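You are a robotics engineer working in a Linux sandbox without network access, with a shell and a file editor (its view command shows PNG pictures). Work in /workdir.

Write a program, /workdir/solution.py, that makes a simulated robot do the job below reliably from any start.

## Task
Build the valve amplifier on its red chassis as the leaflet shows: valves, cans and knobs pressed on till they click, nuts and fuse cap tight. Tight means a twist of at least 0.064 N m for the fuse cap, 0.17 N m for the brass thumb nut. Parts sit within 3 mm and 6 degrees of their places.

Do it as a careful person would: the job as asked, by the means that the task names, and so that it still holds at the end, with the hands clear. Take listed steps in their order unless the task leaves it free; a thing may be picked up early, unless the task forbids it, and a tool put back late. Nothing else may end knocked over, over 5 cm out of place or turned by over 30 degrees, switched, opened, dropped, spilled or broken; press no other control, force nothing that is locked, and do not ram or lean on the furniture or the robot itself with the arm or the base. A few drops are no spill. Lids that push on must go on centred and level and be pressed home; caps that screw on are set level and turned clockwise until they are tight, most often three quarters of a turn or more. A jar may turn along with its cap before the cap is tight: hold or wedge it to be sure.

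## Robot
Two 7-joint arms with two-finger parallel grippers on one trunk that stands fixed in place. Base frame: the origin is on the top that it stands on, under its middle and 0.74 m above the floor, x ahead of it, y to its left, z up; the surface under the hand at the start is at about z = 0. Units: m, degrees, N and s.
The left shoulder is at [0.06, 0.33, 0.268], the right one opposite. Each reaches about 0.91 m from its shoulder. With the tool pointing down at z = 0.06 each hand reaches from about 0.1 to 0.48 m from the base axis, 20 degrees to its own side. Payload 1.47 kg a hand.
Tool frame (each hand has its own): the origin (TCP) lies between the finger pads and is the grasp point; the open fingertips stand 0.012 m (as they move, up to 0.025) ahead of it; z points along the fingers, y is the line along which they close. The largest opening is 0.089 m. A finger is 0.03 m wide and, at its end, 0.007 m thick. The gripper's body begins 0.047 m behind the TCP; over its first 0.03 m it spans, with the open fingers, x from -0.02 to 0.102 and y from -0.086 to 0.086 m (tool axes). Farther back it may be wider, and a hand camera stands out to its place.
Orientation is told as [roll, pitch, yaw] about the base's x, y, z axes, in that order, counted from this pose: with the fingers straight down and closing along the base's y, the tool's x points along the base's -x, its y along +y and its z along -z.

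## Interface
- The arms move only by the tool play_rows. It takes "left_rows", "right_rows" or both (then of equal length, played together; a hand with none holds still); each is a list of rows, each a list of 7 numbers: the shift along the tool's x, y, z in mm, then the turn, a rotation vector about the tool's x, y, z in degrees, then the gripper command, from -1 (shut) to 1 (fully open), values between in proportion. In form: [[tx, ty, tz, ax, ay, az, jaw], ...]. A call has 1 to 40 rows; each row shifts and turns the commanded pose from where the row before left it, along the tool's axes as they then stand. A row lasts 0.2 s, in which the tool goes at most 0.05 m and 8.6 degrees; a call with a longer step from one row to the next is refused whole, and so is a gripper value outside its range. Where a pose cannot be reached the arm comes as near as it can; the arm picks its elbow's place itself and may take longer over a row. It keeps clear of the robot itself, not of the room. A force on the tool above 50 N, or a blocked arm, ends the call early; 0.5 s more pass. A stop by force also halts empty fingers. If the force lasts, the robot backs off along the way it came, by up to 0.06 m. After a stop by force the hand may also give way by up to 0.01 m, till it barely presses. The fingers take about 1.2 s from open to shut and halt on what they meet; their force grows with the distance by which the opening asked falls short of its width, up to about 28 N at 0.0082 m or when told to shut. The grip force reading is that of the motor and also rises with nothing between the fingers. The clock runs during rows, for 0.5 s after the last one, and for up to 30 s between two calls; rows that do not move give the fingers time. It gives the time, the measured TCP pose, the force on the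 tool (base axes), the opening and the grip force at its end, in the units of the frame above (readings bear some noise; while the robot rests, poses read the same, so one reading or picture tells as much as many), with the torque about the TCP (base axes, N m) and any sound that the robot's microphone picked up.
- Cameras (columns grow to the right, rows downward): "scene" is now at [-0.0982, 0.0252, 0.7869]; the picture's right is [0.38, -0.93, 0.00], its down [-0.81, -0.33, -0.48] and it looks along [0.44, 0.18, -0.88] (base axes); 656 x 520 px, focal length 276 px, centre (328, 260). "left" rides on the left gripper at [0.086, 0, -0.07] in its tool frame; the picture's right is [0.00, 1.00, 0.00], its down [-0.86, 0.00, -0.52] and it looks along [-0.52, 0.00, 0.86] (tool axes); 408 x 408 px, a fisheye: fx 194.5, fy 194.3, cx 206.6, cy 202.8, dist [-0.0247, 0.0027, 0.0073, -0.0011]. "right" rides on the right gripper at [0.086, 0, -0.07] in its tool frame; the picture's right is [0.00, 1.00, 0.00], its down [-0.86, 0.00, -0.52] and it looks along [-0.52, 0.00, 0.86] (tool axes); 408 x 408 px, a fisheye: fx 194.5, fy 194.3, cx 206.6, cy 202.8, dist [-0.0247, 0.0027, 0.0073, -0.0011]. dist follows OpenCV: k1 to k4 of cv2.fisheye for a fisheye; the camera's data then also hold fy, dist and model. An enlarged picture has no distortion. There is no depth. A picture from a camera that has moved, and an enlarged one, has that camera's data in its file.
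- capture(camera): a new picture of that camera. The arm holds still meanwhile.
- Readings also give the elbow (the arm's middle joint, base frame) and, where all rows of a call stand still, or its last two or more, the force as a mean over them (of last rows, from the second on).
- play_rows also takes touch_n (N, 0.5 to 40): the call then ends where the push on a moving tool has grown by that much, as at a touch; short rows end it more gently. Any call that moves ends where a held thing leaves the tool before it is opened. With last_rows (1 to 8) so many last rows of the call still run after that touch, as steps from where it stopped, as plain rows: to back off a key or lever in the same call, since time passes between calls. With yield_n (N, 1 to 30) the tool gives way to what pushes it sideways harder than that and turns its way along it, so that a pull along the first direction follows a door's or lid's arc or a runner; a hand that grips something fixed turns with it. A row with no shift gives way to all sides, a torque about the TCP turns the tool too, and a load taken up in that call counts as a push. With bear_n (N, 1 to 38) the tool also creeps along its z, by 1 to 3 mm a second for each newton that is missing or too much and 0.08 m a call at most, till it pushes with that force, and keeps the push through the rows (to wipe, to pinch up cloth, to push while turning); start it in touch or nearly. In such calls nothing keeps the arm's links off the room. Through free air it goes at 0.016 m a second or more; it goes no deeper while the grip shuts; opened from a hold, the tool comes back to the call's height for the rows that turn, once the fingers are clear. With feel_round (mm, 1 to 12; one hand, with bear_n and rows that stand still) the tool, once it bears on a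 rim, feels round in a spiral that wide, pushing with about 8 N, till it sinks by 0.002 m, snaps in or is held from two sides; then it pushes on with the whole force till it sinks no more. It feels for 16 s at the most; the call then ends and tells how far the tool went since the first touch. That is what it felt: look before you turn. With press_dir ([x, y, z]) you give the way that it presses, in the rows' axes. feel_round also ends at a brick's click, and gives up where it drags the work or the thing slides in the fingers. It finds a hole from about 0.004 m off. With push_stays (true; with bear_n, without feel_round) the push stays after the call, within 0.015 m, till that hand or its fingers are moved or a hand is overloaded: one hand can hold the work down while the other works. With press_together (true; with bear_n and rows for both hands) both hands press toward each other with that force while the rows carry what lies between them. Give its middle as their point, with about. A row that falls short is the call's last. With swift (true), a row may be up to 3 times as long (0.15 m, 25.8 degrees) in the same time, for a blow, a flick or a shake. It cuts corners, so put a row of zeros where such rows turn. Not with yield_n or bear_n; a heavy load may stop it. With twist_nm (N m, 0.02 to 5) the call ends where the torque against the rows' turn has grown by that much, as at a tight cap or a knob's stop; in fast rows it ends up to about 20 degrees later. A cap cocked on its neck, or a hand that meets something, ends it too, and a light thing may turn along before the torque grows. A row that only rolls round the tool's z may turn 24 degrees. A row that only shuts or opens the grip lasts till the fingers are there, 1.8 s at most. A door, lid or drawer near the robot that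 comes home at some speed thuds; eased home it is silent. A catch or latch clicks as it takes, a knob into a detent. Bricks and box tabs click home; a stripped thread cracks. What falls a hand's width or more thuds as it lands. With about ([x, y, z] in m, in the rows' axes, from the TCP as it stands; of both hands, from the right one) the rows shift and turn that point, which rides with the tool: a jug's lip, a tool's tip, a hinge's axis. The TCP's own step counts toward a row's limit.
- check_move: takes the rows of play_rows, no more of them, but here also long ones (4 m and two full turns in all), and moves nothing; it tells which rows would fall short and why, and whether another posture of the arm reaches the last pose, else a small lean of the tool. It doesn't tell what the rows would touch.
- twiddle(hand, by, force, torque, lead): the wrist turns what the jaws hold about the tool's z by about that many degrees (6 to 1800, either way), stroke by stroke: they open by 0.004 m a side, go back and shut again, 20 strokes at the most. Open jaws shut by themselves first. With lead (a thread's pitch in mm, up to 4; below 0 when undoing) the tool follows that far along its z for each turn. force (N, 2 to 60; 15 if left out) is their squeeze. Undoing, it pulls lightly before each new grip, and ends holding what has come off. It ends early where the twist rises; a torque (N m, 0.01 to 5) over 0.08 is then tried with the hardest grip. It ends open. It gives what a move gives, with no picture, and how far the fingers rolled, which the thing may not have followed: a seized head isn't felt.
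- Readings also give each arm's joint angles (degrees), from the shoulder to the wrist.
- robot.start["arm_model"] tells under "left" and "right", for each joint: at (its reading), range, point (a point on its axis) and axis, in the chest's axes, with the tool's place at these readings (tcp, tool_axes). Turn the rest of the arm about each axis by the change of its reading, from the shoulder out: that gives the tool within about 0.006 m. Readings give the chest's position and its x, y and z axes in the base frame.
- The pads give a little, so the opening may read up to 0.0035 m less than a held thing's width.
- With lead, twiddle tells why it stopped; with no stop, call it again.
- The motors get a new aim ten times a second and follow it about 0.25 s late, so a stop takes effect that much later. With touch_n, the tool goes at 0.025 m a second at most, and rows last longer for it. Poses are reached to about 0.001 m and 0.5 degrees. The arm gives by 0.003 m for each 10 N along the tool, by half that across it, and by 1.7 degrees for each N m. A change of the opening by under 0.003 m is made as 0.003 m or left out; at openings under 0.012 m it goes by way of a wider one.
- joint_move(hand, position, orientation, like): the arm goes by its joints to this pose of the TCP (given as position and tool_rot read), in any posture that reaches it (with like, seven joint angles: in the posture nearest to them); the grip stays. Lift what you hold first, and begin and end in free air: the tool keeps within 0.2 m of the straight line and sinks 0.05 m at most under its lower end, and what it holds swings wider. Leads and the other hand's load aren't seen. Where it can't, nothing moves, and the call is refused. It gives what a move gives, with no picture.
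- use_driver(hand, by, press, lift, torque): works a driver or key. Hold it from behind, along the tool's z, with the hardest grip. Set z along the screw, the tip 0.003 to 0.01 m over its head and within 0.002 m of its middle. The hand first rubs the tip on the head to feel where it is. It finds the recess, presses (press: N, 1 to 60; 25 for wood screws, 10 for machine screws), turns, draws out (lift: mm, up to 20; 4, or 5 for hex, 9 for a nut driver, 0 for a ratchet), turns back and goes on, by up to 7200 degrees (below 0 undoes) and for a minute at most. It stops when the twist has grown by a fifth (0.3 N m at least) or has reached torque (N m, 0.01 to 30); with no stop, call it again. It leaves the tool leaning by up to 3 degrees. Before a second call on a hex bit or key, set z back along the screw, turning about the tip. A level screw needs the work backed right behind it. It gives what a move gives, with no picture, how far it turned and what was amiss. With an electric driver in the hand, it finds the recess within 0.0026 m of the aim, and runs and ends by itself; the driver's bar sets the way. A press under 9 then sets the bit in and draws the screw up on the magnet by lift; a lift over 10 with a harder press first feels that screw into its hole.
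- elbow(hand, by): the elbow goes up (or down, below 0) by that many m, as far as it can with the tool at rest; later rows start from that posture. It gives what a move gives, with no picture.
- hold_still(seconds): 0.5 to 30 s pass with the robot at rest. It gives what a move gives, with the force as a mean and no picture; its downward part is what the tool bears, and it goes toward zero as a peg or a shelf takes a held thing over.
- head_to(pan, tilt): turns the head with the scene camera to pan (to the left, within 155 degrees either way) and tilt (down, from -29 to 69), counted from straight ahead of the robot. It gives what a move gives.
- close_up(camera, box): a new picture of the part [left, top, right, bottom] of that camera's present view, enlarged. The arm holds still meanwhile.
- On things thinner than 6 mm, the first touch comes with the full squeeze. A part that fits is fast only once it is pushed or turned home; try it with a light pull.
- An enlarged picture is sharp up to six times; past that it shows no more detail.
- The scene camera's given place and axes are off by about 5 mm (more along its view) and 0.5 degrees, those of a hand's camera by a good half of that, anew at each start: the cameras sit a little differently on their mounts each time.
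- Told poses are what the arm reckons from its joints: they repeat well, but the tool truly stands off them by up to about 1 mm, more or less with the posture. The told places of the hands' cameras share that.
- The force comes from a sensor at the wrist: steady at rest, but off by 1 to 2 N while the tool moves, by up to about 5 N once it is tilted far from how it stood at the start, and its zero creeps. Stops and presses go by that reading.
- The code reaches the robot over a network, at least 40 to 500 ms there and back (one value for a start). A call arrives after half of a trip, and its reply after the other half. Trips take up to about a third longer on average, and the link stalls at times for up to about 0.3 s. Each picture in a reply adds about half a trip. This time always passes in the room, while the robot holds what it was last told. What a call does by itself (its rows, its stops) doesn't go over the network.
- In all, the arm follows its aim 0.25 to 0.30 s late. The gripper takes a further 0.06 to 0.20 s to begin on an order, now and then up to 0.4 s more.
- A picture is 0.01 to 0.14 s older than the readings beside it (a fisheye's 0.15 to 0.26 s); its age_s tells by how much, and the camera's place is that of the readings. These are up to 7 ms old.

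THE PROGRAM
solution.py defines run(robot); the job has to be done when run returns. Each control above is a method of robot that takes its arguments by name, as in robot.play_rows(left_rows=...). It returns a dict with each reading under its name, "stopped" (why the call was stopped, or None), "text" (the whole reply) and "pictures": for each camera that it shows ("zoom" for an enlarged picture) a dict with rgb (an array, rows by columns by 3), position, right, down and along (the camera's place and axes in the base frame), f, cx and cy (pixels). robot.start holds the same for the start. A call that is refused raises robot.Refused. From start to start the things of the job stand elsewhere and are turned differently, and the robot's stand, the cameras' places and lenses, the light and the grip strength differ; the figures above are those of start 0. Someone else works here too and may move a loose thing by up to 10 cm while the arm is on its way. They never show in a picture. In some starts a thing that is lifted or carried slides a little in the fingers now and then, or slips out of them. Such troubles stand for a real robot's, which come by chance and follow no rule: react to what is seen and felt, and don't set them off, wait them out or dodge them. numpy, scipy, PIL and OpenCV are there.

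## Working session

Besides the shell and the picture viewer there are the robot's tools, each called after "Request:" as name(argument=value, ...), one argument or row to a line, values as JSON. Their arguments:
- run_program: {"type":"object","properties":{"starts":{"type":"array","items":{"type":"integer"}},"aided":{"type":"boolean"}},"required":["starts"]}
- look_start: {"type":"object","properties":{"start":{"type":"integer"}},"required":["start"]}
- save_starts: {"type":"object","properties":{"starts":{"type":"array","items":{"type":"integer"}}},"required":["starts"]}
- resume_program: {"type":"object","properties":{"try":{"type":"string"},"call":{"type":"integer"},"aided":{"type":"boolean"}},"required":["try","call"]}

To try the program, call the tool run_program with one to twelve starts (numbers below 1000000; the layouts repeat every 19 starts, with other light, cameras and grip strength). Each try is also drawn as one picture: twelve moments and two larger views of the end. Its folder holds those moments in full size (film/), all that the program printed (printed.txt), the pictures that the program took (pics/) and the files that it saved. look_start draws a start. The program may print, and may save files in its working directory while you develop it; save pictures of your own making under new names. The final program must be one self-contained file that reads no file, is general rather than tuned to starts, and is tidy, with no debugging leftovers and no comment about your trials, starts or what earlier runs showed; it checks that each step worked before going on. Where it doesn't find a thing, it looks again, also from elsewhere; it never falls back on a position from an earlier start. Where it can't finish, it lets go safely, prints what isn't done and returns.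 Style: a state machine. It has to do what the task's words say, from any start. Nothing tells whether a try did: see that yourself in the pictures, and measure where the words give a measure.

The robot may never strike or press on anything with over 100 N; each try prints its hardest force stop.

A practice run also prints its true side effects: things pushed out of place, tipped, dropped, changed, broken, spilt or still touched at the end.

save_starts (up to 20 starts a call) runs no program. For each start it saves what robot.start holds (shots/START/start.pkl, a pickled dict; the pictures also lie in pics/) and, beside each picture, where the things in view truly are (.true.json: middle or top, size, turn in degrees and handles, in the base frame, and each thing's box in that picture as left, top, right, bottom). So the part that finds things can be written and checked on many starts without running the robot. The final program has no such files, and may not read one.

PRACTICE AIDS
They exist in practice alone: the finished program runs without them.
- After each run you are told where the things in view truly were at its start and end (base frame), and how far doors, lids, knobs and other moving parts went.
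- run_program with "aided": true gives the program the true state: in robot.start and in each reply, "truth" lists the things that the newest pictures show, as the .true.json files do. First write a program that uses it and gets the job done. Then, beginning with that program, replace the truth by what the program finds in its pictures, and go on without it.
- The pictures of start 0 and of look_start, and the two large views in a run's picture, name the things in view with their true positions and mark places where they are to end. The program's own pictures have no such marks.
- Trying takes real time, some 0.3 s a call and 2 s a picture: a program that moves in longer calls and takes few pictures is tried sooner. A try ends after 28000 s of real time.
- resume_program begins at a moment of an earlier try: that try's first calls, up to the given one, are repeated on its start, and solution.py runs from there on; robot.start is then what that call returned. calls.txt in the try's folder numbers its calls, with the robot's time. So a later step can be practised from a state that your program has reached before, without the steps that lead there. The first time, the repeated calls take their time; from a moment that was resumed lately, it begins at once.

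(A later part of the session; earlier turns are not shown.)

```bash
cd /workdir/dev/src; cat 50_motion* 55_eyes*
```

```text
# ---------------------------------------------------------------------------------------------- getting about

NO_POINTS = np.zeros((0, 3))
FAIRWAY = 0.32   # the x at which there is the most room between the robot and the back of the bench


def stacked(poses):
    return np.array([p for p, _ in poses]), np.array([R for _, R in poses])


def lifted(pose, by):
    return pose[0] + by * UP, pose[1]


def drawn_back(pose, by):
    return pose[0] - by * pose[1][:, 2], pose[1]


def swung(pose, pivot, angles):
    """The pose turned clockwise by each of the angles about an upright line."""
    return [(pivot + turn @ (pose[0] - pivot), turn @ pose[1]) for turn in rotation(-np.outer(angles, UP))]


class Mover:
    """Takes the hands from place to place, clear of everything that is known to stand on the bench."""

    def __init__(self, rig, bench):
        self.rig, self.bench = rig, bench
        self.load = {hand: NO_POINTS for hand in OTHER}   # the skin of what each hand holds, in tool axes

    def park_pose(self, hand):
        direction, distance, height = PARK[hand]
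        return self.rig.arms[hand].foot + distance * heading(direction) + height * UP, pointing_down(direction)

    def parked(self, hand):
        return np.linalg.norm(self.rig.pose(hand)[0] - self.park_pose(hand)[0]) < 0.02

    def obstacles(self, hand, but=None):
        """What stands on the bench, and the other arm as it stands when it is parked."""
        other = OTHER[hand]
        arm = self.rig.arms[other]
        q = self.rig.joints(other) if self.parked(other) else arm.solve(*stacked([self.park_pose(other)]))[0][0]
        return self.bench.solids(but) + arm.links(q)

    def skin(self, hand):
        return np.vstack([hand_points(max(self.rig.jaws[hand], self.rig.opening(hand))), self.load[hand]])

    def sweep(self, hand, start, end):
        """Poses from one to another by way of evenly turning joints, which keeps within the joints' limits;
        but the way neither sags nor bulges toward the back of the bench."""
        arm = self.rig.arms[hand]
        q, ease = arm.solve(*stacked([start, end]))
        if ease.min() < -20:
            return None
        for count in range(1, 80):
            share = np.linspace(0, 1, count + 1)
            p, R = arm.forward(q[0] + share[:, None] * (q[1] - q[0]))[:2]
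            chord = np.linspace(p[0], p[-1], count + 1)
            p[:, 0], p[:, 2] = np.minimum(p[:, 0], np.maximum(chord[:, 0], FAIRWAY)), np.maximum(p[:, 2], chord[:, 2])
            turns = np.linalg.norm(rotation_vector(R[1:] @ np.swapaxes(R[:-1], 1, 2)), axis=1)
            if np.linalg.norm(np.diff(p, axis=0), axis=1).max() < 0.075 and turns.max() < 20:
                return [*zip(p[1:-1], R[1:-1]), end]
        return None

    def raised(self, hand, pose, points, height):
        """The pose lifted until all the points are above the height, and drawn in as far as reach demands."""
        p, R = pose
        arm = self.rig.arms[hand]
        lift = max(0.0, height - placed(points, p, R)[:, 2].min())
        options = p + lift * UP + np.linspace(0, lift, 8)[:, None] * unit((arm.foot - p) * [1, 1, 0])
        ease = arm.solve(options, np.tile(R, (8, 1, 1)))[1]
        return options[np.argmax(ease > 0)], R

    def route(self, hand, goal, beside=()):
        """A clear way to the goal (up, across and down, as low as the things on the bench allow), or None."""
        start, points, solids = self.rig.pose(hand), self.skin(hand), [*self.bench.solids(), *beside]
        at_ends = room(points, *stacked([start, goal]), solids).min() - 0.002
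        for detour, height in itertools.product((0, 0.4, 1), (0.07, 0.12, 0.175, 0.22, 0.29)):
            high_start, high_goal = high = [self.raised(hand, pose, points, height) for pose in (start, goal)]
            wide_start, wide_goal = ((p + [detour * (FAIRWAY - p[0]), 0, 0], R) for p, R in high)
            across = self.sweep(hand, wide_start, wide_goal)
            if across is None:
                continue
            if detour:
                across = legs(high_start, [wide_start], 0.05) + across + legs(wide_goal, [high_goal], 0.05)
            level = [pose for a, b in itertools.pairwise([high_start, *across]) for pose in line(a, b, 0.02, 7)]
            upright = line(start, high_start, 0.015, 8) + line(high_goal, goal, 0.015, 8)
            if (room(points, *stacked(level), solids).min() >= (0.012 if height < 0.175 else min(0.012, at_ends))
                    and room(points, *stacked(upright), solids).min() >= min(0.003, at_ends)):
                up = legs(start, [high_start], 0.05) if high_start[0][2] > start[0][2] else []
                down = [high_goal] + line(high_goal, goal, 0.05, 8) if high_goal[0][2] > goal[0][2] else []
                return up + across + down + [goal]
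        return None

    def drive(self, paths):
        stopped = self.rig.follow(paths, swift=True)
        for hand, path in paths.items():
            p, R = self.rig.pose(hand)
            if stopped or np.linalg.norm(p - path[-1][0]) > 0.008 or np.abs(R - path[-1][1]).max() > 0.06:
                raise Setback(f"the {hand} hand did not get there: {stopped or 'out of reach'}")

    def hand_solids(self, hand):
        """Roughly the room that a hand and its load take up."""
        bunches = bunched(placed(self.skin(hand), *self.rig.pose(hand)))
        return [box((bunch.min(0) + bunch.max(0)) / 2, np.ptp(bunch, axis=0)) for bunch in bunches]

    def parking(self, hand):
        """The way to the parking place as {hand: path}; nothing if the hand is there already."""
        if self.parked(hand):
            return {}
        path = self.route(hand, self.park_pose(hand), self.hand_solids(OTHER[hand]))
        if path is None:
            raise Setback(f"no clear way to park the {hand} hand")
        return {hand: path}

    def park(self, hand):
        if path := self.parking(hand):
            self.drive(path)

    def go(self, hand, goal, later=(), meeting=False):
        """Takes a hand to its goal, if the arm can also go on from there through the later poses.
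        The other hand gets out of the way, unless the two are meeting."""
        other = OTHER[hand]
        if len(self.load[hand]) and not meeting:
            self.park(other)
        path = self.route(hand, goal, self.hand_solids(other) if meeting else ())
        if path is None:
            return False
        whole, aside = {hand: path + legs(path[-1], later)}, {} if meeting else self.parking(other)
        if aside and not self.rig.reaches(whole | aside):
            self.drive(aside)
            aside = {}
        if not aside and not self.rig.reaches(whole):
            return False
        self.drive({hand: path} | aside)
        return True

    def feel_way(self, hand, pose):
        """Goes straight to a pose, ready to stop at a touch. Gives the distance by which it was stopped short."""
        if self.rig.move(hand, *pose, touch_n=4):
            return np.linalg.norm(self.rig.pose(hand)[0] - pose[0])
        return 0.0

    def back_off(self, hand):
        """Frees a hand that has no load from what it may grip, and draws it back from the other hand;
        or takes a hand up from whatever it is close to."""
        rig, empty = self.rig, not len(self.load[hand])
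        if empty and rig.jaws[hand] == 0:
            rig.grip(hand, min(rig.opening(hand) + 0.008, FULL_OPENING))
        p, R = rig.pose(hand)
        if np.linalg.norm(p - rig.pose(OTHER[hand])[0]) < 0.12:
            if empty:
                rig.move(hand, *drawn_back((p, R), 0.08))
        elif room(self.skin(hand), p[None], R[None], self.bench.solids(), 0.03)[0] < 0.03:
            rig.shift(hand, 0.06 * UP)

    def look_at(self, hand, marks, azimuth, slant, distance, facing=None):
        """Points the hand down where its camera sees the marks from about this side, slant and distance."""
        arm, camera = self.rig.arms[hand], self.rig.cameras[hand]
        facing = bearing(self.rig.pose(hand)[1][:, 0]) if facing is None else facing
        swing, steep, far, turn = grid(np.arange(-60, 61, 20.0), [2.2, 1, 0.6, 0.2], [1, 1.25, 1.6], np.arange(-180, 180, 20.0))
        slants = np.radians(slant * steep)[:, None]
        eyes = marks.mean(0) + distance * far[:, None] * (np.sin(slants) * heading(azimuth + swing) + np.cos(slants) * UP)
        R = pointing_down(facing + turn)
        p = eyes - R @ camera.place
        points, solids, rays = self.skin(hand), self.obstacles(hand), unit((marks - eyes[:, None]) @ R)
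        behind_hand = cKDTree(unit(points - camera.place)).query(rays)[0] < 0.05
        off_axis = angle_between(rays, camera.axes[:, 2])
        cost = (np.abs(swing) / 50 + 2 * np.abs(1 - steep) + 2 * (far - 1) + np.abs(turn) / 200 + shortfall(arm.solve(p, R)[1])
                + (4 * (behind_hand | (off_axis > 56)) + (off_axis / 45) ** 3).mean(1))

        def hindrance(rows):
            sight = np.linspace(marks, eyes[rows, None], 40, axis=2)[:, :, 3:]
            blocked = clearance(sight, solids).min(2) < 0
            return 4 * blocked.mean(1) + np.where(room(points, p[rows], R[rows], solids, 0.03) > 0.02, 0, np.inf)

        if not any(self.go(hand, (p[i], R[i])) for i, _ in itertools.islice(best_of(cost, p, R, hindrance), 12)):
            raise Setback("found nowhere to look from")


def room(points, p, R, solids, limit=0.015):
    """For each pose, how much room the bench top and the solids leave round the points (tool axes)."""
    return np.minimum(gaps(points, p, R, solids, limit), (R[:, 2] @ points.T).min(1) + p[:, 2])


def best_of(cost, p, R, extra_cost):
    """Yields (index, total cost) of poses, best first. The extra cost, slow to work out, is only asked for
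    where it can matter. A caller who asks for more did not like the last pose, so its likes are put back."""
    total, known = cost.astype(float), np.zeros(len(cost), bool)
    while len(total) and np.isfinite(total.min()):
        best = total.argmin()
        if known[best]:
            yield best, total[best]
            total += 0.7 * ((np.linalg.norm(p - p[best], axis=1) < 0.05) & (np.abs(R - R[best]).max((1, 2)) < 0.3))
            total[best] = np.inf
        else:
            rows = np.argsort(np.where(known, np.inf, total))[:min(60 + known.sum() // 2, 3000)]
            rows = rows[~known[rows] & np.isfinite(total[rows])]
            total[rows] += extra_cost(rows)
            known[rows] = True


def legs(start, poses, step=0.03):
    """Straight, unhurried legs through the poses, with a halt at the end of each."""
    return [pose for a, b in itertools.pairwise([start, *poses]) for pose in line(a, b, step, 8) + [b]]


def shortfall(ease):
    """The cost of working near the limits of the joints."""
    return np.where(ease < 1, np.inf, np.maximum(0, 1 - ease / 12) ** 2)


# ---------------------------------------------------------------------------------------------- looking round

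SIDES = (np.array([0.25, -0.12, 0]), np.array([0.29, 0.5, 0]))
MIDDLE = np.array([0.28, 0.22, 0])
OUTSKIRTS = (np.array([0.25, -0.45, 0]), np.array([0.28, 0.8, 0]), np.array([0.1, 0.0, 0]))


def corners(middle, half):
    return middle + half * np.array([[-1, -1, 0], [-1, 1, 0], [1, -1, 0], [1, 1, 0]])


def nearer_hand(point):
    return "left" if point[1] > 0.17 else "right"


class Eyes:
    """Keeps the picture of the bench up to date by looking at it with the hand cameras."""

    def __init__(self, rig, bench, mover):
        self.rig, self.bench, self.mover = rig, bench, mover

    def view(self, hand, middle, half, on_deck=False):
        """A view of a level square, less what the robot, the leaflet and the amplifier hide of it."""
        rig, bench = self.rig, self.bench
        tiles = corners(middle, half / 2) if half > 0.15 else [middle]
        pictures = [rig.photograph(hand, corners(tile, half / np.sqrt(len(tiles)) + 0.005)) for tile in tiles]
        view = View(pictures, rig.cameras[hand], middle, half, np.clip(half / 200, 0.0003, 0.0007))
        for points in (*np.split(finger_points(rig.opening(hand)), 2), BODY_POINTS[BODY_POINTS[:, 0] < 0.04]):
            view.hide(placed(points, *rig.pose(hand)))
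        arms = rig.arms[hand].links(rig.joints(hand))[:2] + rig.arms[OTHER[hand]].links(rig.joints(OTHER[hand]))
        for solid in bench.tall_solids() + [replace(link, half=link.half * [0.8, 0.8, 1]) for link in arms]:
            points = solid.surface(0.02)
            view.hide(points if solid is bench.leaflet else points[points[:, 2] > (DECK + (1 if on_deck else -1)) * MM])
        return view

    def views(self, middle, half, azimuth, slant, distance, on_deck=False):
        """Two views of a level square from opposite sides."""
        hand, views = nearer_hand(middle), []
        marks = np.vstack([middle, corners(middle, 0.6 * half)])
        if (self.rig.pose(hand)[0] - middle) @ heading(azimuth) < 0:
            azimuth += 180
        for side in (azimuth, azimuth + 180):
            self.mover.look_at(hand, marks, side, slant, distance, side if half > 0.15 else None)
            views.append(self.view(hand, middle, half, on_deck))
        if half > 0.15:
            self.rig.cameras[hand].wood = np.mean([view.wood for view in views], 0)
        return views

    def survey(self, middle, half, kinds, azimuth=0, on_deck=False):
        """Finds the parts of these kinds on a square of the bench, or of the chassis's deck."""
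        views = self.views(middle, half, azimuth, 16 if half > 0.15 else 24, max(2 * half, 0.27), on_deck)
        if half > 0.15 and not on_deck:
            self.bench.note_boards(Patch(views, middle, half))
        self.bench.note_parts(self.bench.patch(views, middle, half, on_deck), kinds)

    def inspect(self, part):
        """A close look at both ends of a part. Gives the part as it is seen then, or None if it is not there."""
        half, on_deck = part.kind.length / 2 + 0.025, self.bench.on_deck(part.centre)
        across_arm = bearing(part.centre - self.rig.arms[nearer_hand(part.centre)].foot) + 90
        azimuth = bearing(part.axis) if abs(part.axis[2]) < 0.8 and part.kind is not GUARD else across_arm
        views = self.views(part.centre, min(half, 0.15), azimuth, 28, max(0.22, 2 * half), on_deck)
        patch = self.bench.patch(views, part.centre, half, on_deck)
        return self.bench.note_again(part, map(patch.settled, patch.candidates(part.kind, [part])))

    def find_chassis(self):
        """Looks for the red chassis from high up, and for the leaflet behind it; its dials tell how it is turned."""
        rig, bench = self.rig, self.bench
        bench.chassis = None
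        for middle, azimuth in itertools.product((MIDDLE, *SIDES), (180, 90)):
            hand = "left" if middle[1] > 0.3 else "right"
            self.mover.look_at(hand, corners(middle, 0.1), azimuth, 15, 0.475, azimuth)
            ahead = middle + [0.05, 0, 0]
            view = View([rig.photograph(hand, corners(ahead + 0.04 * UP, 0.21))], rig.cameras[hand], ahead, 0.36, 0.001)
            bench.leaflet = bench.leaflet or find_leaflet(view)
            if bench.leaflet:
                view.hide(bench.leaflet.surface(0.05))
            for _, (x, y, _), yaw in Patch([view], middle, 0.2).rectangles("red", 0.27, 0.17, DECK * MM)[:2]:
                guess = Chassis(x, y, yaw)
                sighting = self.sighting(hand, guess, np.arange(-6, 7, 2))
                if len(sighting[2]) >= 2:
                    chassis, miss = fit_chassis(guess, [sighting], rig.cameras, False)
                    if miss < 0.002:
                        bench.chassis = chassis
                        return sighting
        raise Setback("the chassis was not found")

    def sighting(self, hand, chassis, turns=(0,)):
        picture = self.rig.photograph(hand, chassis.dial_strip())
        return hand, picture, find_dials(picture, self.rig.cameras[hand].error, chassis, turns)

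    def dial_marks(self):
        return self.bench.chassis.at([(x, y + side, DECK) for x, y in DIALS for side in (-15, 15)])

    def calibrate(self, hand, sightings):
        """Sees the dials from three sides, which tells where the camera truly sits on the hand."""
        marks = self.dial_marks()
        outward = bearing(marks.mean(0) - self.rig.arms[hand].foot)
        for turn, slant, distance in ((-100, 5, 0.25), (0, 18, 0.33), (100, 5, 0.25)):
            self.mover.look_at(hand, marks, outward + turn, slant, distance, outward + turn)
            sightings.append(self.sighting(hand, self.bench.chassis))
        if sum(len(dials) for _, _, dials in sightings[-3:]) < 6:
            raise Setback("the dials did not show")
        self.bench.chassis, miss = fit_chassis(self.bench.chassis, sightings, self.rig.cameras, True)
        if miss > 0.003:
            raise Setback("the chassis was moved while it was being measured")

    def check_chassis(self, hand):
        """Takes a new look at the dials, as the chassis stands loose."""
        bench = self.bench
        for _ in range(2):
            self.mover.look_at(hand, self.dial_marks(), bench.chassis.yaw - 90, 12, 0.26)
            sighting = self.sighting(hand, bench.chassis, (0, -2, 2))
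            if len(sighting[2]) >= 2:
                seen, miss = fit_chassis(bench.chassis, [sighting], self.rig.cameras, False)
                if miss < 0.001:
                    bench.chassis = bench.chassis.updated(seen)
                    return
            self.find_chassis()
        raise Setback("the dials did not show")

    def check_hold(self, hand, hold):
        """How the part lies in the fingers now, as the hand's own camera sees it; it may have slid or tipped."""
        (p, R), camera, kind = self.rig.pose(hand), self.rig.cameras[hand], hold.kind
        centre = p + R @ hold.centre
        half, axes = min(kind.length / 2 + kind.radius / 2, 0.045) + 0.012, frame(p + R @ camera.place - centre, R[:, 1])
        view = View([self.rig.photograph(hand, corners(0, half) @ axes.T + centre)], camera, centre, half, half / 200, axes)
        tolls = [0.01, 0.02, 0.03] if kind is GUARD else [0.01, 0.1, 0.012]
        changes = np.zeros((1, 3))
        for blur, step, counts, keep in ((1, 1, (12, 3, 4), 8), (0.5, 0.4, (3, 2, 2), 3), (0.3, 0.15, (3, 2, 2), 1)):
            around = np.stack(grid(*(np.arange(-count, count + 1) for count in counts)), 1) * step * [1, 1.5, 3]
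            changes = (changes[:, None] + around).reshape(-1, 3)
            tried = hold.slipped(changes)
            scores = agreement(kind, p + tried.centre @ R.T, tried.axis @ R.T, [view], blur * MM, 0) - np.abs(changes) @ tolls
            changes = changes[np.argsort(-scores)[:keep]]
        return hold.slipped(changes[0]) if scores.max() > 0.15 else hold
```

```bash
cd /workdir/dev/src; cat 60_plan*
```

```text
# ---------------------------------------------------------------------------------------------- planning

TIP = tip_depth(0.025)
PAD_CORNERS = np.array([[x, 0, z] for x in (-PAD_WIDTH / 2, PAD_WIDTH / 2) for z in (TIP - PAD_LENGTH, TIP)])
RELEASE = 0.010                 # how much wider than a part the fingers open to let go of it
PASSING, PUTTING_DOWN = 1.5, 6  # the costs of these detours; one unit is a little less room or a poorer grip


@dataclass
class Hold:
    """How a part lies in the fingers, in tool axes. The fields may have a row for each of many holds."""
    kind: Round | Plate
    centre: np.ndarray
    axis: np.ndarray
    width: np.ndarray
    cost: np.ndarray

    def __getitem__(self, rows):
        return Hold(self.kind, *(np.asarray(values)[rows] for values in (self.centre, self.axis, self.width, self.cost)))

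    def tool_pose(self, centre, axes):
        """The tool's pose that gives the part this centre and these axes."""
        R = axes @ np.swapaxes(frame(self.axis, np.cross([0, 1, 0], self.axis) + 1e-3 * UP), -1, -2)
        return centre - (R @ self.centre[..., None])[..., 0], R

    def aimed(self, R, target):
        """The tool's pose nearest to the given axes that puts the part where the target is."""
        axis = R @ self.axis
        across = np.cross(axis, target.axis * np.sign(axis @ target.axis))
        R = rotation(unit(across) * np.degrees(np.arcsin(np.linalg.norm(across)))) @ R
        return target.centre - R @ self.centre, R

    def part(self, p, R):
        return Part(self.kind, p + R @ self.centre, R @ self.axis)

    def skin(self):
        return Part(self.kind, self.centre, self.axis).skin(0.006)

    def as_taken(self, part, p, R):
        """This hold, as it comes out when the fingers close on the part at this pose and square it up."""
        if abs(self.axis[1]) > 0.5:
            return replace(self, centre=(part.centre - p) @ R * [1, 0, 1])
        axis = unit(part.axis @ R * [1, 0, 1])
        return replace(self, centre=(part.centre - p) @ R * [1, 0, 1], axis=axis * np.sign(axis @ self.axis))

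    def slipped(self, change):
        """This hold after the part slid along and across its axis (mm) and tipped between the pads (degrees)."""
        along, across, tip = np.moveaxis(change[..., None], -2, 0)
        turn = Rotation.from_rotvec(tip * [0, 1, 0], degrees=True)
        pivot = self.centre + self.axis * np.clip(self.pad_span(), -self.kind.length / 2, self.kind.length / 2).mean()
        centre = self.centre + (along * self.axis + across * np.cross([0, 1, 0], self.axis)) * MM
        return replace(self, centre=pivot + turn.apply(centre - pivot), axis=turn.apply(self.axis))

    def pad_span(self):
        """From where to where the pads reach along the part's axis."""
        along = np.sum((PAD_CORNERS - self.centre[..., None, :]) * self.axis[..., None, :], -1)
        return along.min(-1), along.max(-1)


@cache
def holds_of(kind):
    """The ways of holding a kind of part, each with a cost for how little of the pads it uses."""
    if kind is GUARD:
        x, depth = grid(np.arange(-0.04, 0.041, 0.02), np.array([0.008, 0.006, 0.004, 0.002]))
        centres = np.c_[x, 0 * x, tip_depth(2 * kind.radius) - depth]
        return Hold(kind, centres, np.tile([1.0, 0, 0], (len(x), 1)), 0 * x + 2 * kind.radius, 30 * np.abs(x) + 0.004 / depth)
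    reach, step = kind.length / 2, np.clip(kind.length / 12, 0.0015, 0.005)
    angle, along, beside = grid(np.radians(np.arange(0, 360, 15)), np.arange(-reach - 0.012, reach + 0.012, step),
                                np.arange(-4, 5) * 0.003)
    axes = np.c_[np.sin(angle), 0 * angle, -np.cos(angle)]
    centres = TIP * UP - along[:, None] * axes - beside[:, None] * np.cross([0, 1, 0], axes)
    heights = np.arange(0.25 * MM - reach, reach, 0.5 * MM)
    x, _, z = np.moveaxis(centres[:, None] + heights[:, None] * axes[:, None], -1, 0)
    inside = np.minimum(PAD_WIDTH / 2 - np.abs(x), np.minimum(TIP - z, z - TIP + PAD_LENGTH))
    radii = kind.radius_at(heights) * (inside > 0)
    widths = 2 * radii.max(1)
    touching = (inside > 0) & (radii > widths[:, None] / 2 - 0.6 * MM)
    margin, contact = (inside * touching).max(1) + 1e-9, touching.sum(1) * 0.5 * MM + 1e-9
    off_centre = (x * touching).sum(1) * 0.5 * MM / contact
    costs = 0.5 * (0.004 / margin) ** 2 + 0.5 * (0.005 / contact) ** 2 + 0.3 * (off_centre / 0.01) ** 2 + 3 * np.abs(centres[:, 0])
    rows = (widths > 1.7 * kind.radius) & (costs < 2.5) & (z.min(1) - kind.radius * np.abs(axes[:, 0]) > -0.034)
    x, depth = grid(np.arange(-3, 4) * 0.003, np.array([0.001, 0.004, 0.007]))
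    by_the_ends = (np.c_[x, 0 * x, tip_depth(kind.length) - depth], np.tile([0.0, 1, 0], (len(x), 1)), 0 * x + kind.length,
                   1 + 50 * np.abs(x) + 0.3 * kind.radius / (depth + 0.003))
    return Hold(kind, *(np.concatenate([some[rows], more]) for some, more in zip((centres, axes, widths, costs), by_the_ends)))


def attitudes(part):
    """All the axes of a part that come to the same."""
    if part.kind is GUARD:
        return frame(np.array([part.axis, -part.axis]), UP)
    return frame(part.axis, UP + [1e-3, 0, 0]) @ rotation(np.arange(0, 360, 10.0)[:, None] * UP)


def crowding(gap, enough):
    return np.where(gap < 0.5 * MM, np.inf, 2 * np.maximum(0, 1 - gap / enough) ** 2)


def leaning(R, most=52):
    lean = angle_between(R[..., 2], -UP)
    return np.where(lean > most, np.inf, (lean / 45) ** 2)


class Planner:
    """Chooses hands, holds and poses for one step of the leaflet; without a step, for putting a part aside."""

    def __init__(self, rig, bench, mover, kind, step=None):
        self.rig, self.bench, self.mover, self.step = rig, bench, mover, step
        self.holds = holds_of(kind)
        self.tried_picks = []
        self.fitting_costs = {hand: self.costs_of_fitting(hand) if step else self.holds.cost + np.inf for hand in OTHER}

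    def strain(self, hand, p, R, openings, solids):
        """The cost of coming straight down to each pose: a long reach, joints near their limits, little room."""
        arm, cost = self.rig.arms[hand], np.full(len(p), np.inf)
        flat = [solid for solid in solids if solid.half[1] > 0.05 and solid.half[2] < 0.01]
        others = [solid for solid in solids if not any(solid is one for one in flat)]
        for opening in np.unique(openings):
            rows = np.flatnonzero(openings == opening)
            points = np.vstack([hand_points(opening), finger_points(max(opening - RELEASE, 0))])
            gap = np.full(len(rows), 0.006)
            for lift in (0, 0.015, 0.035, 0.06):
                gap = np.minimum(gap, gaps(points, p[rows] + lift * UP, R[rows], others, 0.006))
                rows, gap = rows[gap > 0.5 * MM], gap[gap > 0.5 * MM]
            cost[rows] = crowding(gap, 0.006) + crowding(room(points, p[rows], R[rows], flat, 0.003), 0.003) / 2
        rows = np.isfinite(cost)
        cost[rows] += shortfall(arm.solve(p[rows], R[rows])[1]) + (np.linalg.norm(p[rows] - arm.foot, axis=1) / 0.7) ** 4
        return cost

    def fitting_options(self, hand, holds):
        """For each of the holds and each way round, the tool's pose with the part at its place, and the cost."""
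        target = self.bench.seated(self.step)
        axes = attitudes(target)
        index, way = grid(np.arange(len(holds.cost)), np.arange(len(axes)))
        p, R = holds[index].tool_pose(target.centre, axes[way])
        cost = 2 * np.sqrt(leaning(R))
        rows = np.flatnonzero(np.isfinite(cost))
        cost[rows] += self.strain(hand, p[rows], R[rows], holds.width[index[rows]] + RELEASE, self.mover.obstacles(hand))
        return p, R, cost

    def costs_of_fitting(self, hand):
        """The cost of fitting the part from each hold; only those that are square to the pads are gone into."""
        holds = self.holds
        beside = np.abs(np.cross(holds.centre - TIP * UP, holds.axis)[:, 1])
        upright = holds.axis[:, 2] < -0.99
        likely = np.where(upright, np.isin(np.rint(beside / MM), (0, 6)), (beside < 0.004) & (holds.axis[:, 2] < -0.7))
        rows = np.flatnonzero(likely & (holds.cost < 1.5) | (holds.kind is GUARD))
        costs = np.full(len(holds.cost), np.inf)
        costs[rows] = self.fitting_options(hand, holds[rows])[2].reshape(len(rows), -1).min(1)
        return costs + holds.cost

    def rule_out(self, hand, hold):
        """Remembers that the hand could not get to the place with a hold at this angle."""
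        self.fitting_costs[hand][angle_between(self.holds.axis, hold.axis) < 8] = np.inf

    def fittings(self, hand, hold):
        """The cost of fitting the part as the hand holds it, and the poses in which to try it, the best first."""
        if np.isinf(self.fitting_costs[hand][angle_between(self.holds.axis, hold.axis) < 8]).all():
            return np.inf, []
        p, R, cost = self.fitting_options(hand, hold[None])
        cost += angle_between(R[:, :, 0], self.rig.pose(hand)[1][:, 0]) / 1500
        sight = placed(np.linspace(self.rig.cameras[hand].place, hold.centre, 20)[:-3], p + self.step.hover * UP, R)
        cost += 0.8 * (clearance(sight, self.bench.tall_solids()).min(1) < 0.002)
        return cost.min(), [(p[i], R[i]) for i, _ in itertools.islice(best_of(cost, p, R, lambda rows: 0), 8)]

    def has_room(self, hand, hold, pose):
        openings = np.array([hold.width + RELEASE])
        return np.isfinite(self.strain(hand, *stacked([pose]), openings, self.mover.obstacles(hand))[0])

    def passing_costs(self, hand, holds):
        """For each of the hand's holds and each of the other hand's, the cost of passing the part on and fitting it."""
        space = self.holds.pad_span()[0] - holds.pad_span()[1][:, None]
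        cost = self.holds.cost + self.fitting_costs[OTHER[hand]] + np.clip(0.006 - space, 0, None) * 60
        awkward = PASSING + 0.4 * (holds.axis[:, :1] > 0.5)
        return np.where((space > 0) & (holds.axis[:, 2:] > -0.15) & (np.abs(holds.axis[:, 1:2]) < 0.5), cost + awkward, np.inf)

    def picks(self, part):
        """Yields ways to pick the part up, as (hand, hold, opening, pose), the best with what follows first."""
        holds, axes = self.holds, attitudes(part)
        index, way = grid(np.arange(len(holds.cost)), np.arange(len(axes)))
        p, R = holds[index].tool_pose(part.centre, axes[way])
        rows = np.isfinite(leaning(R)) & (placed(PAD_CORNERS, p, R)[..., 2].min(1) > -0.01)
        index, p, R = index[rows], p[rows], R[rows]
        _, first, alike = np.unique(R.round(3).reshape(-1, 9) + 0, axis=0, return_index=True, return_inverse=True)
        cost = holds.cost[index] + 0.7 * leaning(R)
        for tried_p, tried_R in self.tried_picks:
            cost += 1.5 * ((np.linalg.norm(p - tried_p, axis=1) < 0.01) & (np.abs(np.abs(R) - np.abs(tried_R)).max((1, 2)) < 0.3))
        options = []
        for hand, arm in self.rig.arms.items():
            onward = np.minimum(self.fitting_costs[hand], self.passing_costs(hand, holds).min(1, initial=PUTTING_DOWN))
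            in_reach = arm.solve(np.tile(part.centre, (len(first), 1)), R[first])[1][alike] > -10
            onward += 0.4 * (hand != nearer_hand(part.centre))
            for play, toll in ((0.016, 0), (0.008, 0.3)):
                options.append((np.full(len(p), hand), np.minimum(holds.width[index] + play, FULL_OPENING), index, p, R,
                                np.where(in_reach, cost + onward[index] + toll, np.inf)))
        hands, openings, index, p, R, cost = map(np.concatenate, zip(*options))
        solids = {hand: self.mover.obstacles(hand, part) for hand in OTHER}

        def strain(rows):
            extra = np.zeros(len(rows))
            for hand in np.unique(hands[rows]):
                own = rows[hands[rows] == hand]
                extra[hands[rows] == hand] = self.strain(hand, p[own], R[own], openings[own], solids[hand])
            return extra

        for i, _ in best_of(cost, p, R, strain):
            yield str(hands[i]), holds[index[i]], openings[i], (p[i], R[i])

    def handovers(self, hand, hold):
        """Yields the other hand's hold and both hands' poses for passing the part on in the air, the best first."""
        costs = self.passing_costs(hand, hold[None])[0]
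        if costs.min() > PUTTING_DOWN:
            return
        taker, other = self.holds[costs.argmin()], OTHER[hand]
        points = {hand: hand_points(hold.width + RELEASE), other: hand_points(taker.width + 0.024)}
        own = cKDTree(placed(points[hand], *hold.tool_pose(np.zeros(3), np.eye(3))))
        turns = [turn for turn in (90, 270, 0, 180) if own.query(
            placed(points[other], *taker.tool_pose(np.zeros(3), rotation(turn * UP)))[np.abs(points[other][:, 2]) > 0.026])[0].min() > 0.008]
        y, swing, rise, roll, turn = grid([-0.06, 0.03], [-30, 0, 30], [0, 20, 45, 70], np.arange(0, 360, 15.0), turns)
        toward = heading(np.sign(self.rig.arms[other].foot[1]) * 90 + swing)
        axis = toward * np.cos(np.radians(rise))[:, None] + UP * np.sin(np.radians(rise))[:, None]
        axes = frame(axis) @ rotation(roll[:, None] * UP)
        centres = np.c_[np.interp(rise, [0, 45], [0.35, 0.31]), y, 0.25 + 0 * y]
        poses = {hand: hold.tool_pose(centres, axes), other: taker.tool_pose(centres, axes @ rotation(turn[:, None] * UP))}
        cost = 0.5 * (turn % 180 == 0) + np.abs(swing) / 150 + sum(0.2 * leaning(R, 100) for _, R in poses.values())
        solids = self.bench.solids()

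        def strain(rows):
            return sum(shortfall(self.rig.arms[who].solve(p[rows], R[rows])[1] / 2)
                       + crowding(room(points[who], p[rows], R[rows], solids, 0.03) - 0.01, 0.02) for who, (p, R) in poses.items())

        for i, _ in best_of(cost, *poses[hand], strain):
            yield taker, {who: (p[i], R[i]) for who, (p, R) in poses.items()}

    def resting_places(self, hand, hold):
        """Yields poses in which to set the part down on the bare bench, where both hands can get at it if may be."""
        kind, solids = hold.kind, self.mover.obstacles(hand)
        x, y = grid(np.arange(0.08, 0.5, 0.02), np.arange(-0.3, 0.7, 0.02))
        spots = np.c_[x, y, 0 * x + 0.004]
        free = clearance(spots, solids) - np.hypot(kind.length / 2, kind.radius)
        worth = np.where(free > 0.015, np.minimum(free, 0.05) * 40, -np.inf)
        for who, arm in self.rig.arms.items():
            worth -= np.minimum(shortfall(arm.solve(spots, pointing_down(bearing(spots - arm.foot) + 180))[1] / 2), 3 + 9 * (who == hand))
        rests = [(UP, 0), (-UP, 2)] * (kind is not GUARD) + [(heading(way), 1) for way in np.arange(0, 360, 45.0)]
        options = []
        for spot, (axis, toll) in itertools.product(np.argsort(-worth)[:40:4], rests):
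            centre = spots[spot] * [1, 1, 0] - kind.underside(axis[None])[..., 2].min() * UP
            p, R = hold.tool_pose(centre, attitudes(Part(kind, centre, axis)))
            options.append((p, R, toll - worth[spot] + leaning(R, 60)))
        p, R, cost = map(np.concatenate, zip(*options))
        openings = np.full(len(p), min(hold.width + RELEASE, FULL_OPENING))
        for i, _ in best_of(cost, p, R, lambda rows: self.strain(hand, p[rows] + 0.002 * UP, R[rows], openings[rows], solids)):
            yield p[i], R[i]

    def strokes(self):
        """Yields (hand, hold, first pose, angle) of the longest turns that a hand can give the screwed part, the best first."""
        part = self.bench.seated(self.step)
        part.centre -= self.step.thread * MM * UP
        axes = frame(UP, heading(np.arange(0, -720, -5.0)))
        options = []
        for hand, lean in itertools.product(OTHER, range(-75, 76, 15)):
            axis = rotation([0, lean, 0]) @ -UP
            hold = Hold(part.kind, TIP * UP - (part.kind.length / 2 - 0.0085) * axis, axis, 2 * part.kind.radius, 0)
            p, R = hold.tool_pose(part.centre, axes)
            openings = np.full(72, hold.width + RELEASE)
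            strain = np.tile(self.strain(hand, p[:72], R[:72], openings, self.mover.obstacles(hand, self.step)), 2)
            for first, count in itertools.product(range(72), (3, 4, 6, 8, 10, 12, 16, 20, 24, 30, 36, 44, 52, 60)):
                cost = strain[first:first + count + 1].max() + 6 / np.sqrt(count) + abs(lean) / 22
                options += [(cost, (hand, lean), first, count, hold, (p[first], R[first]))] if np.isfinite(cost) else []
        tried = []
        for _, way, first, count, hold, pose in sorted(options, key=lambda option: option[0]):
            if not any(way == other and (start - first) % 72 + span <= count for other, start, span in tried):
                tried.append((way, first, count))
                yield way[0], hold, pose, 5.0 * count
```

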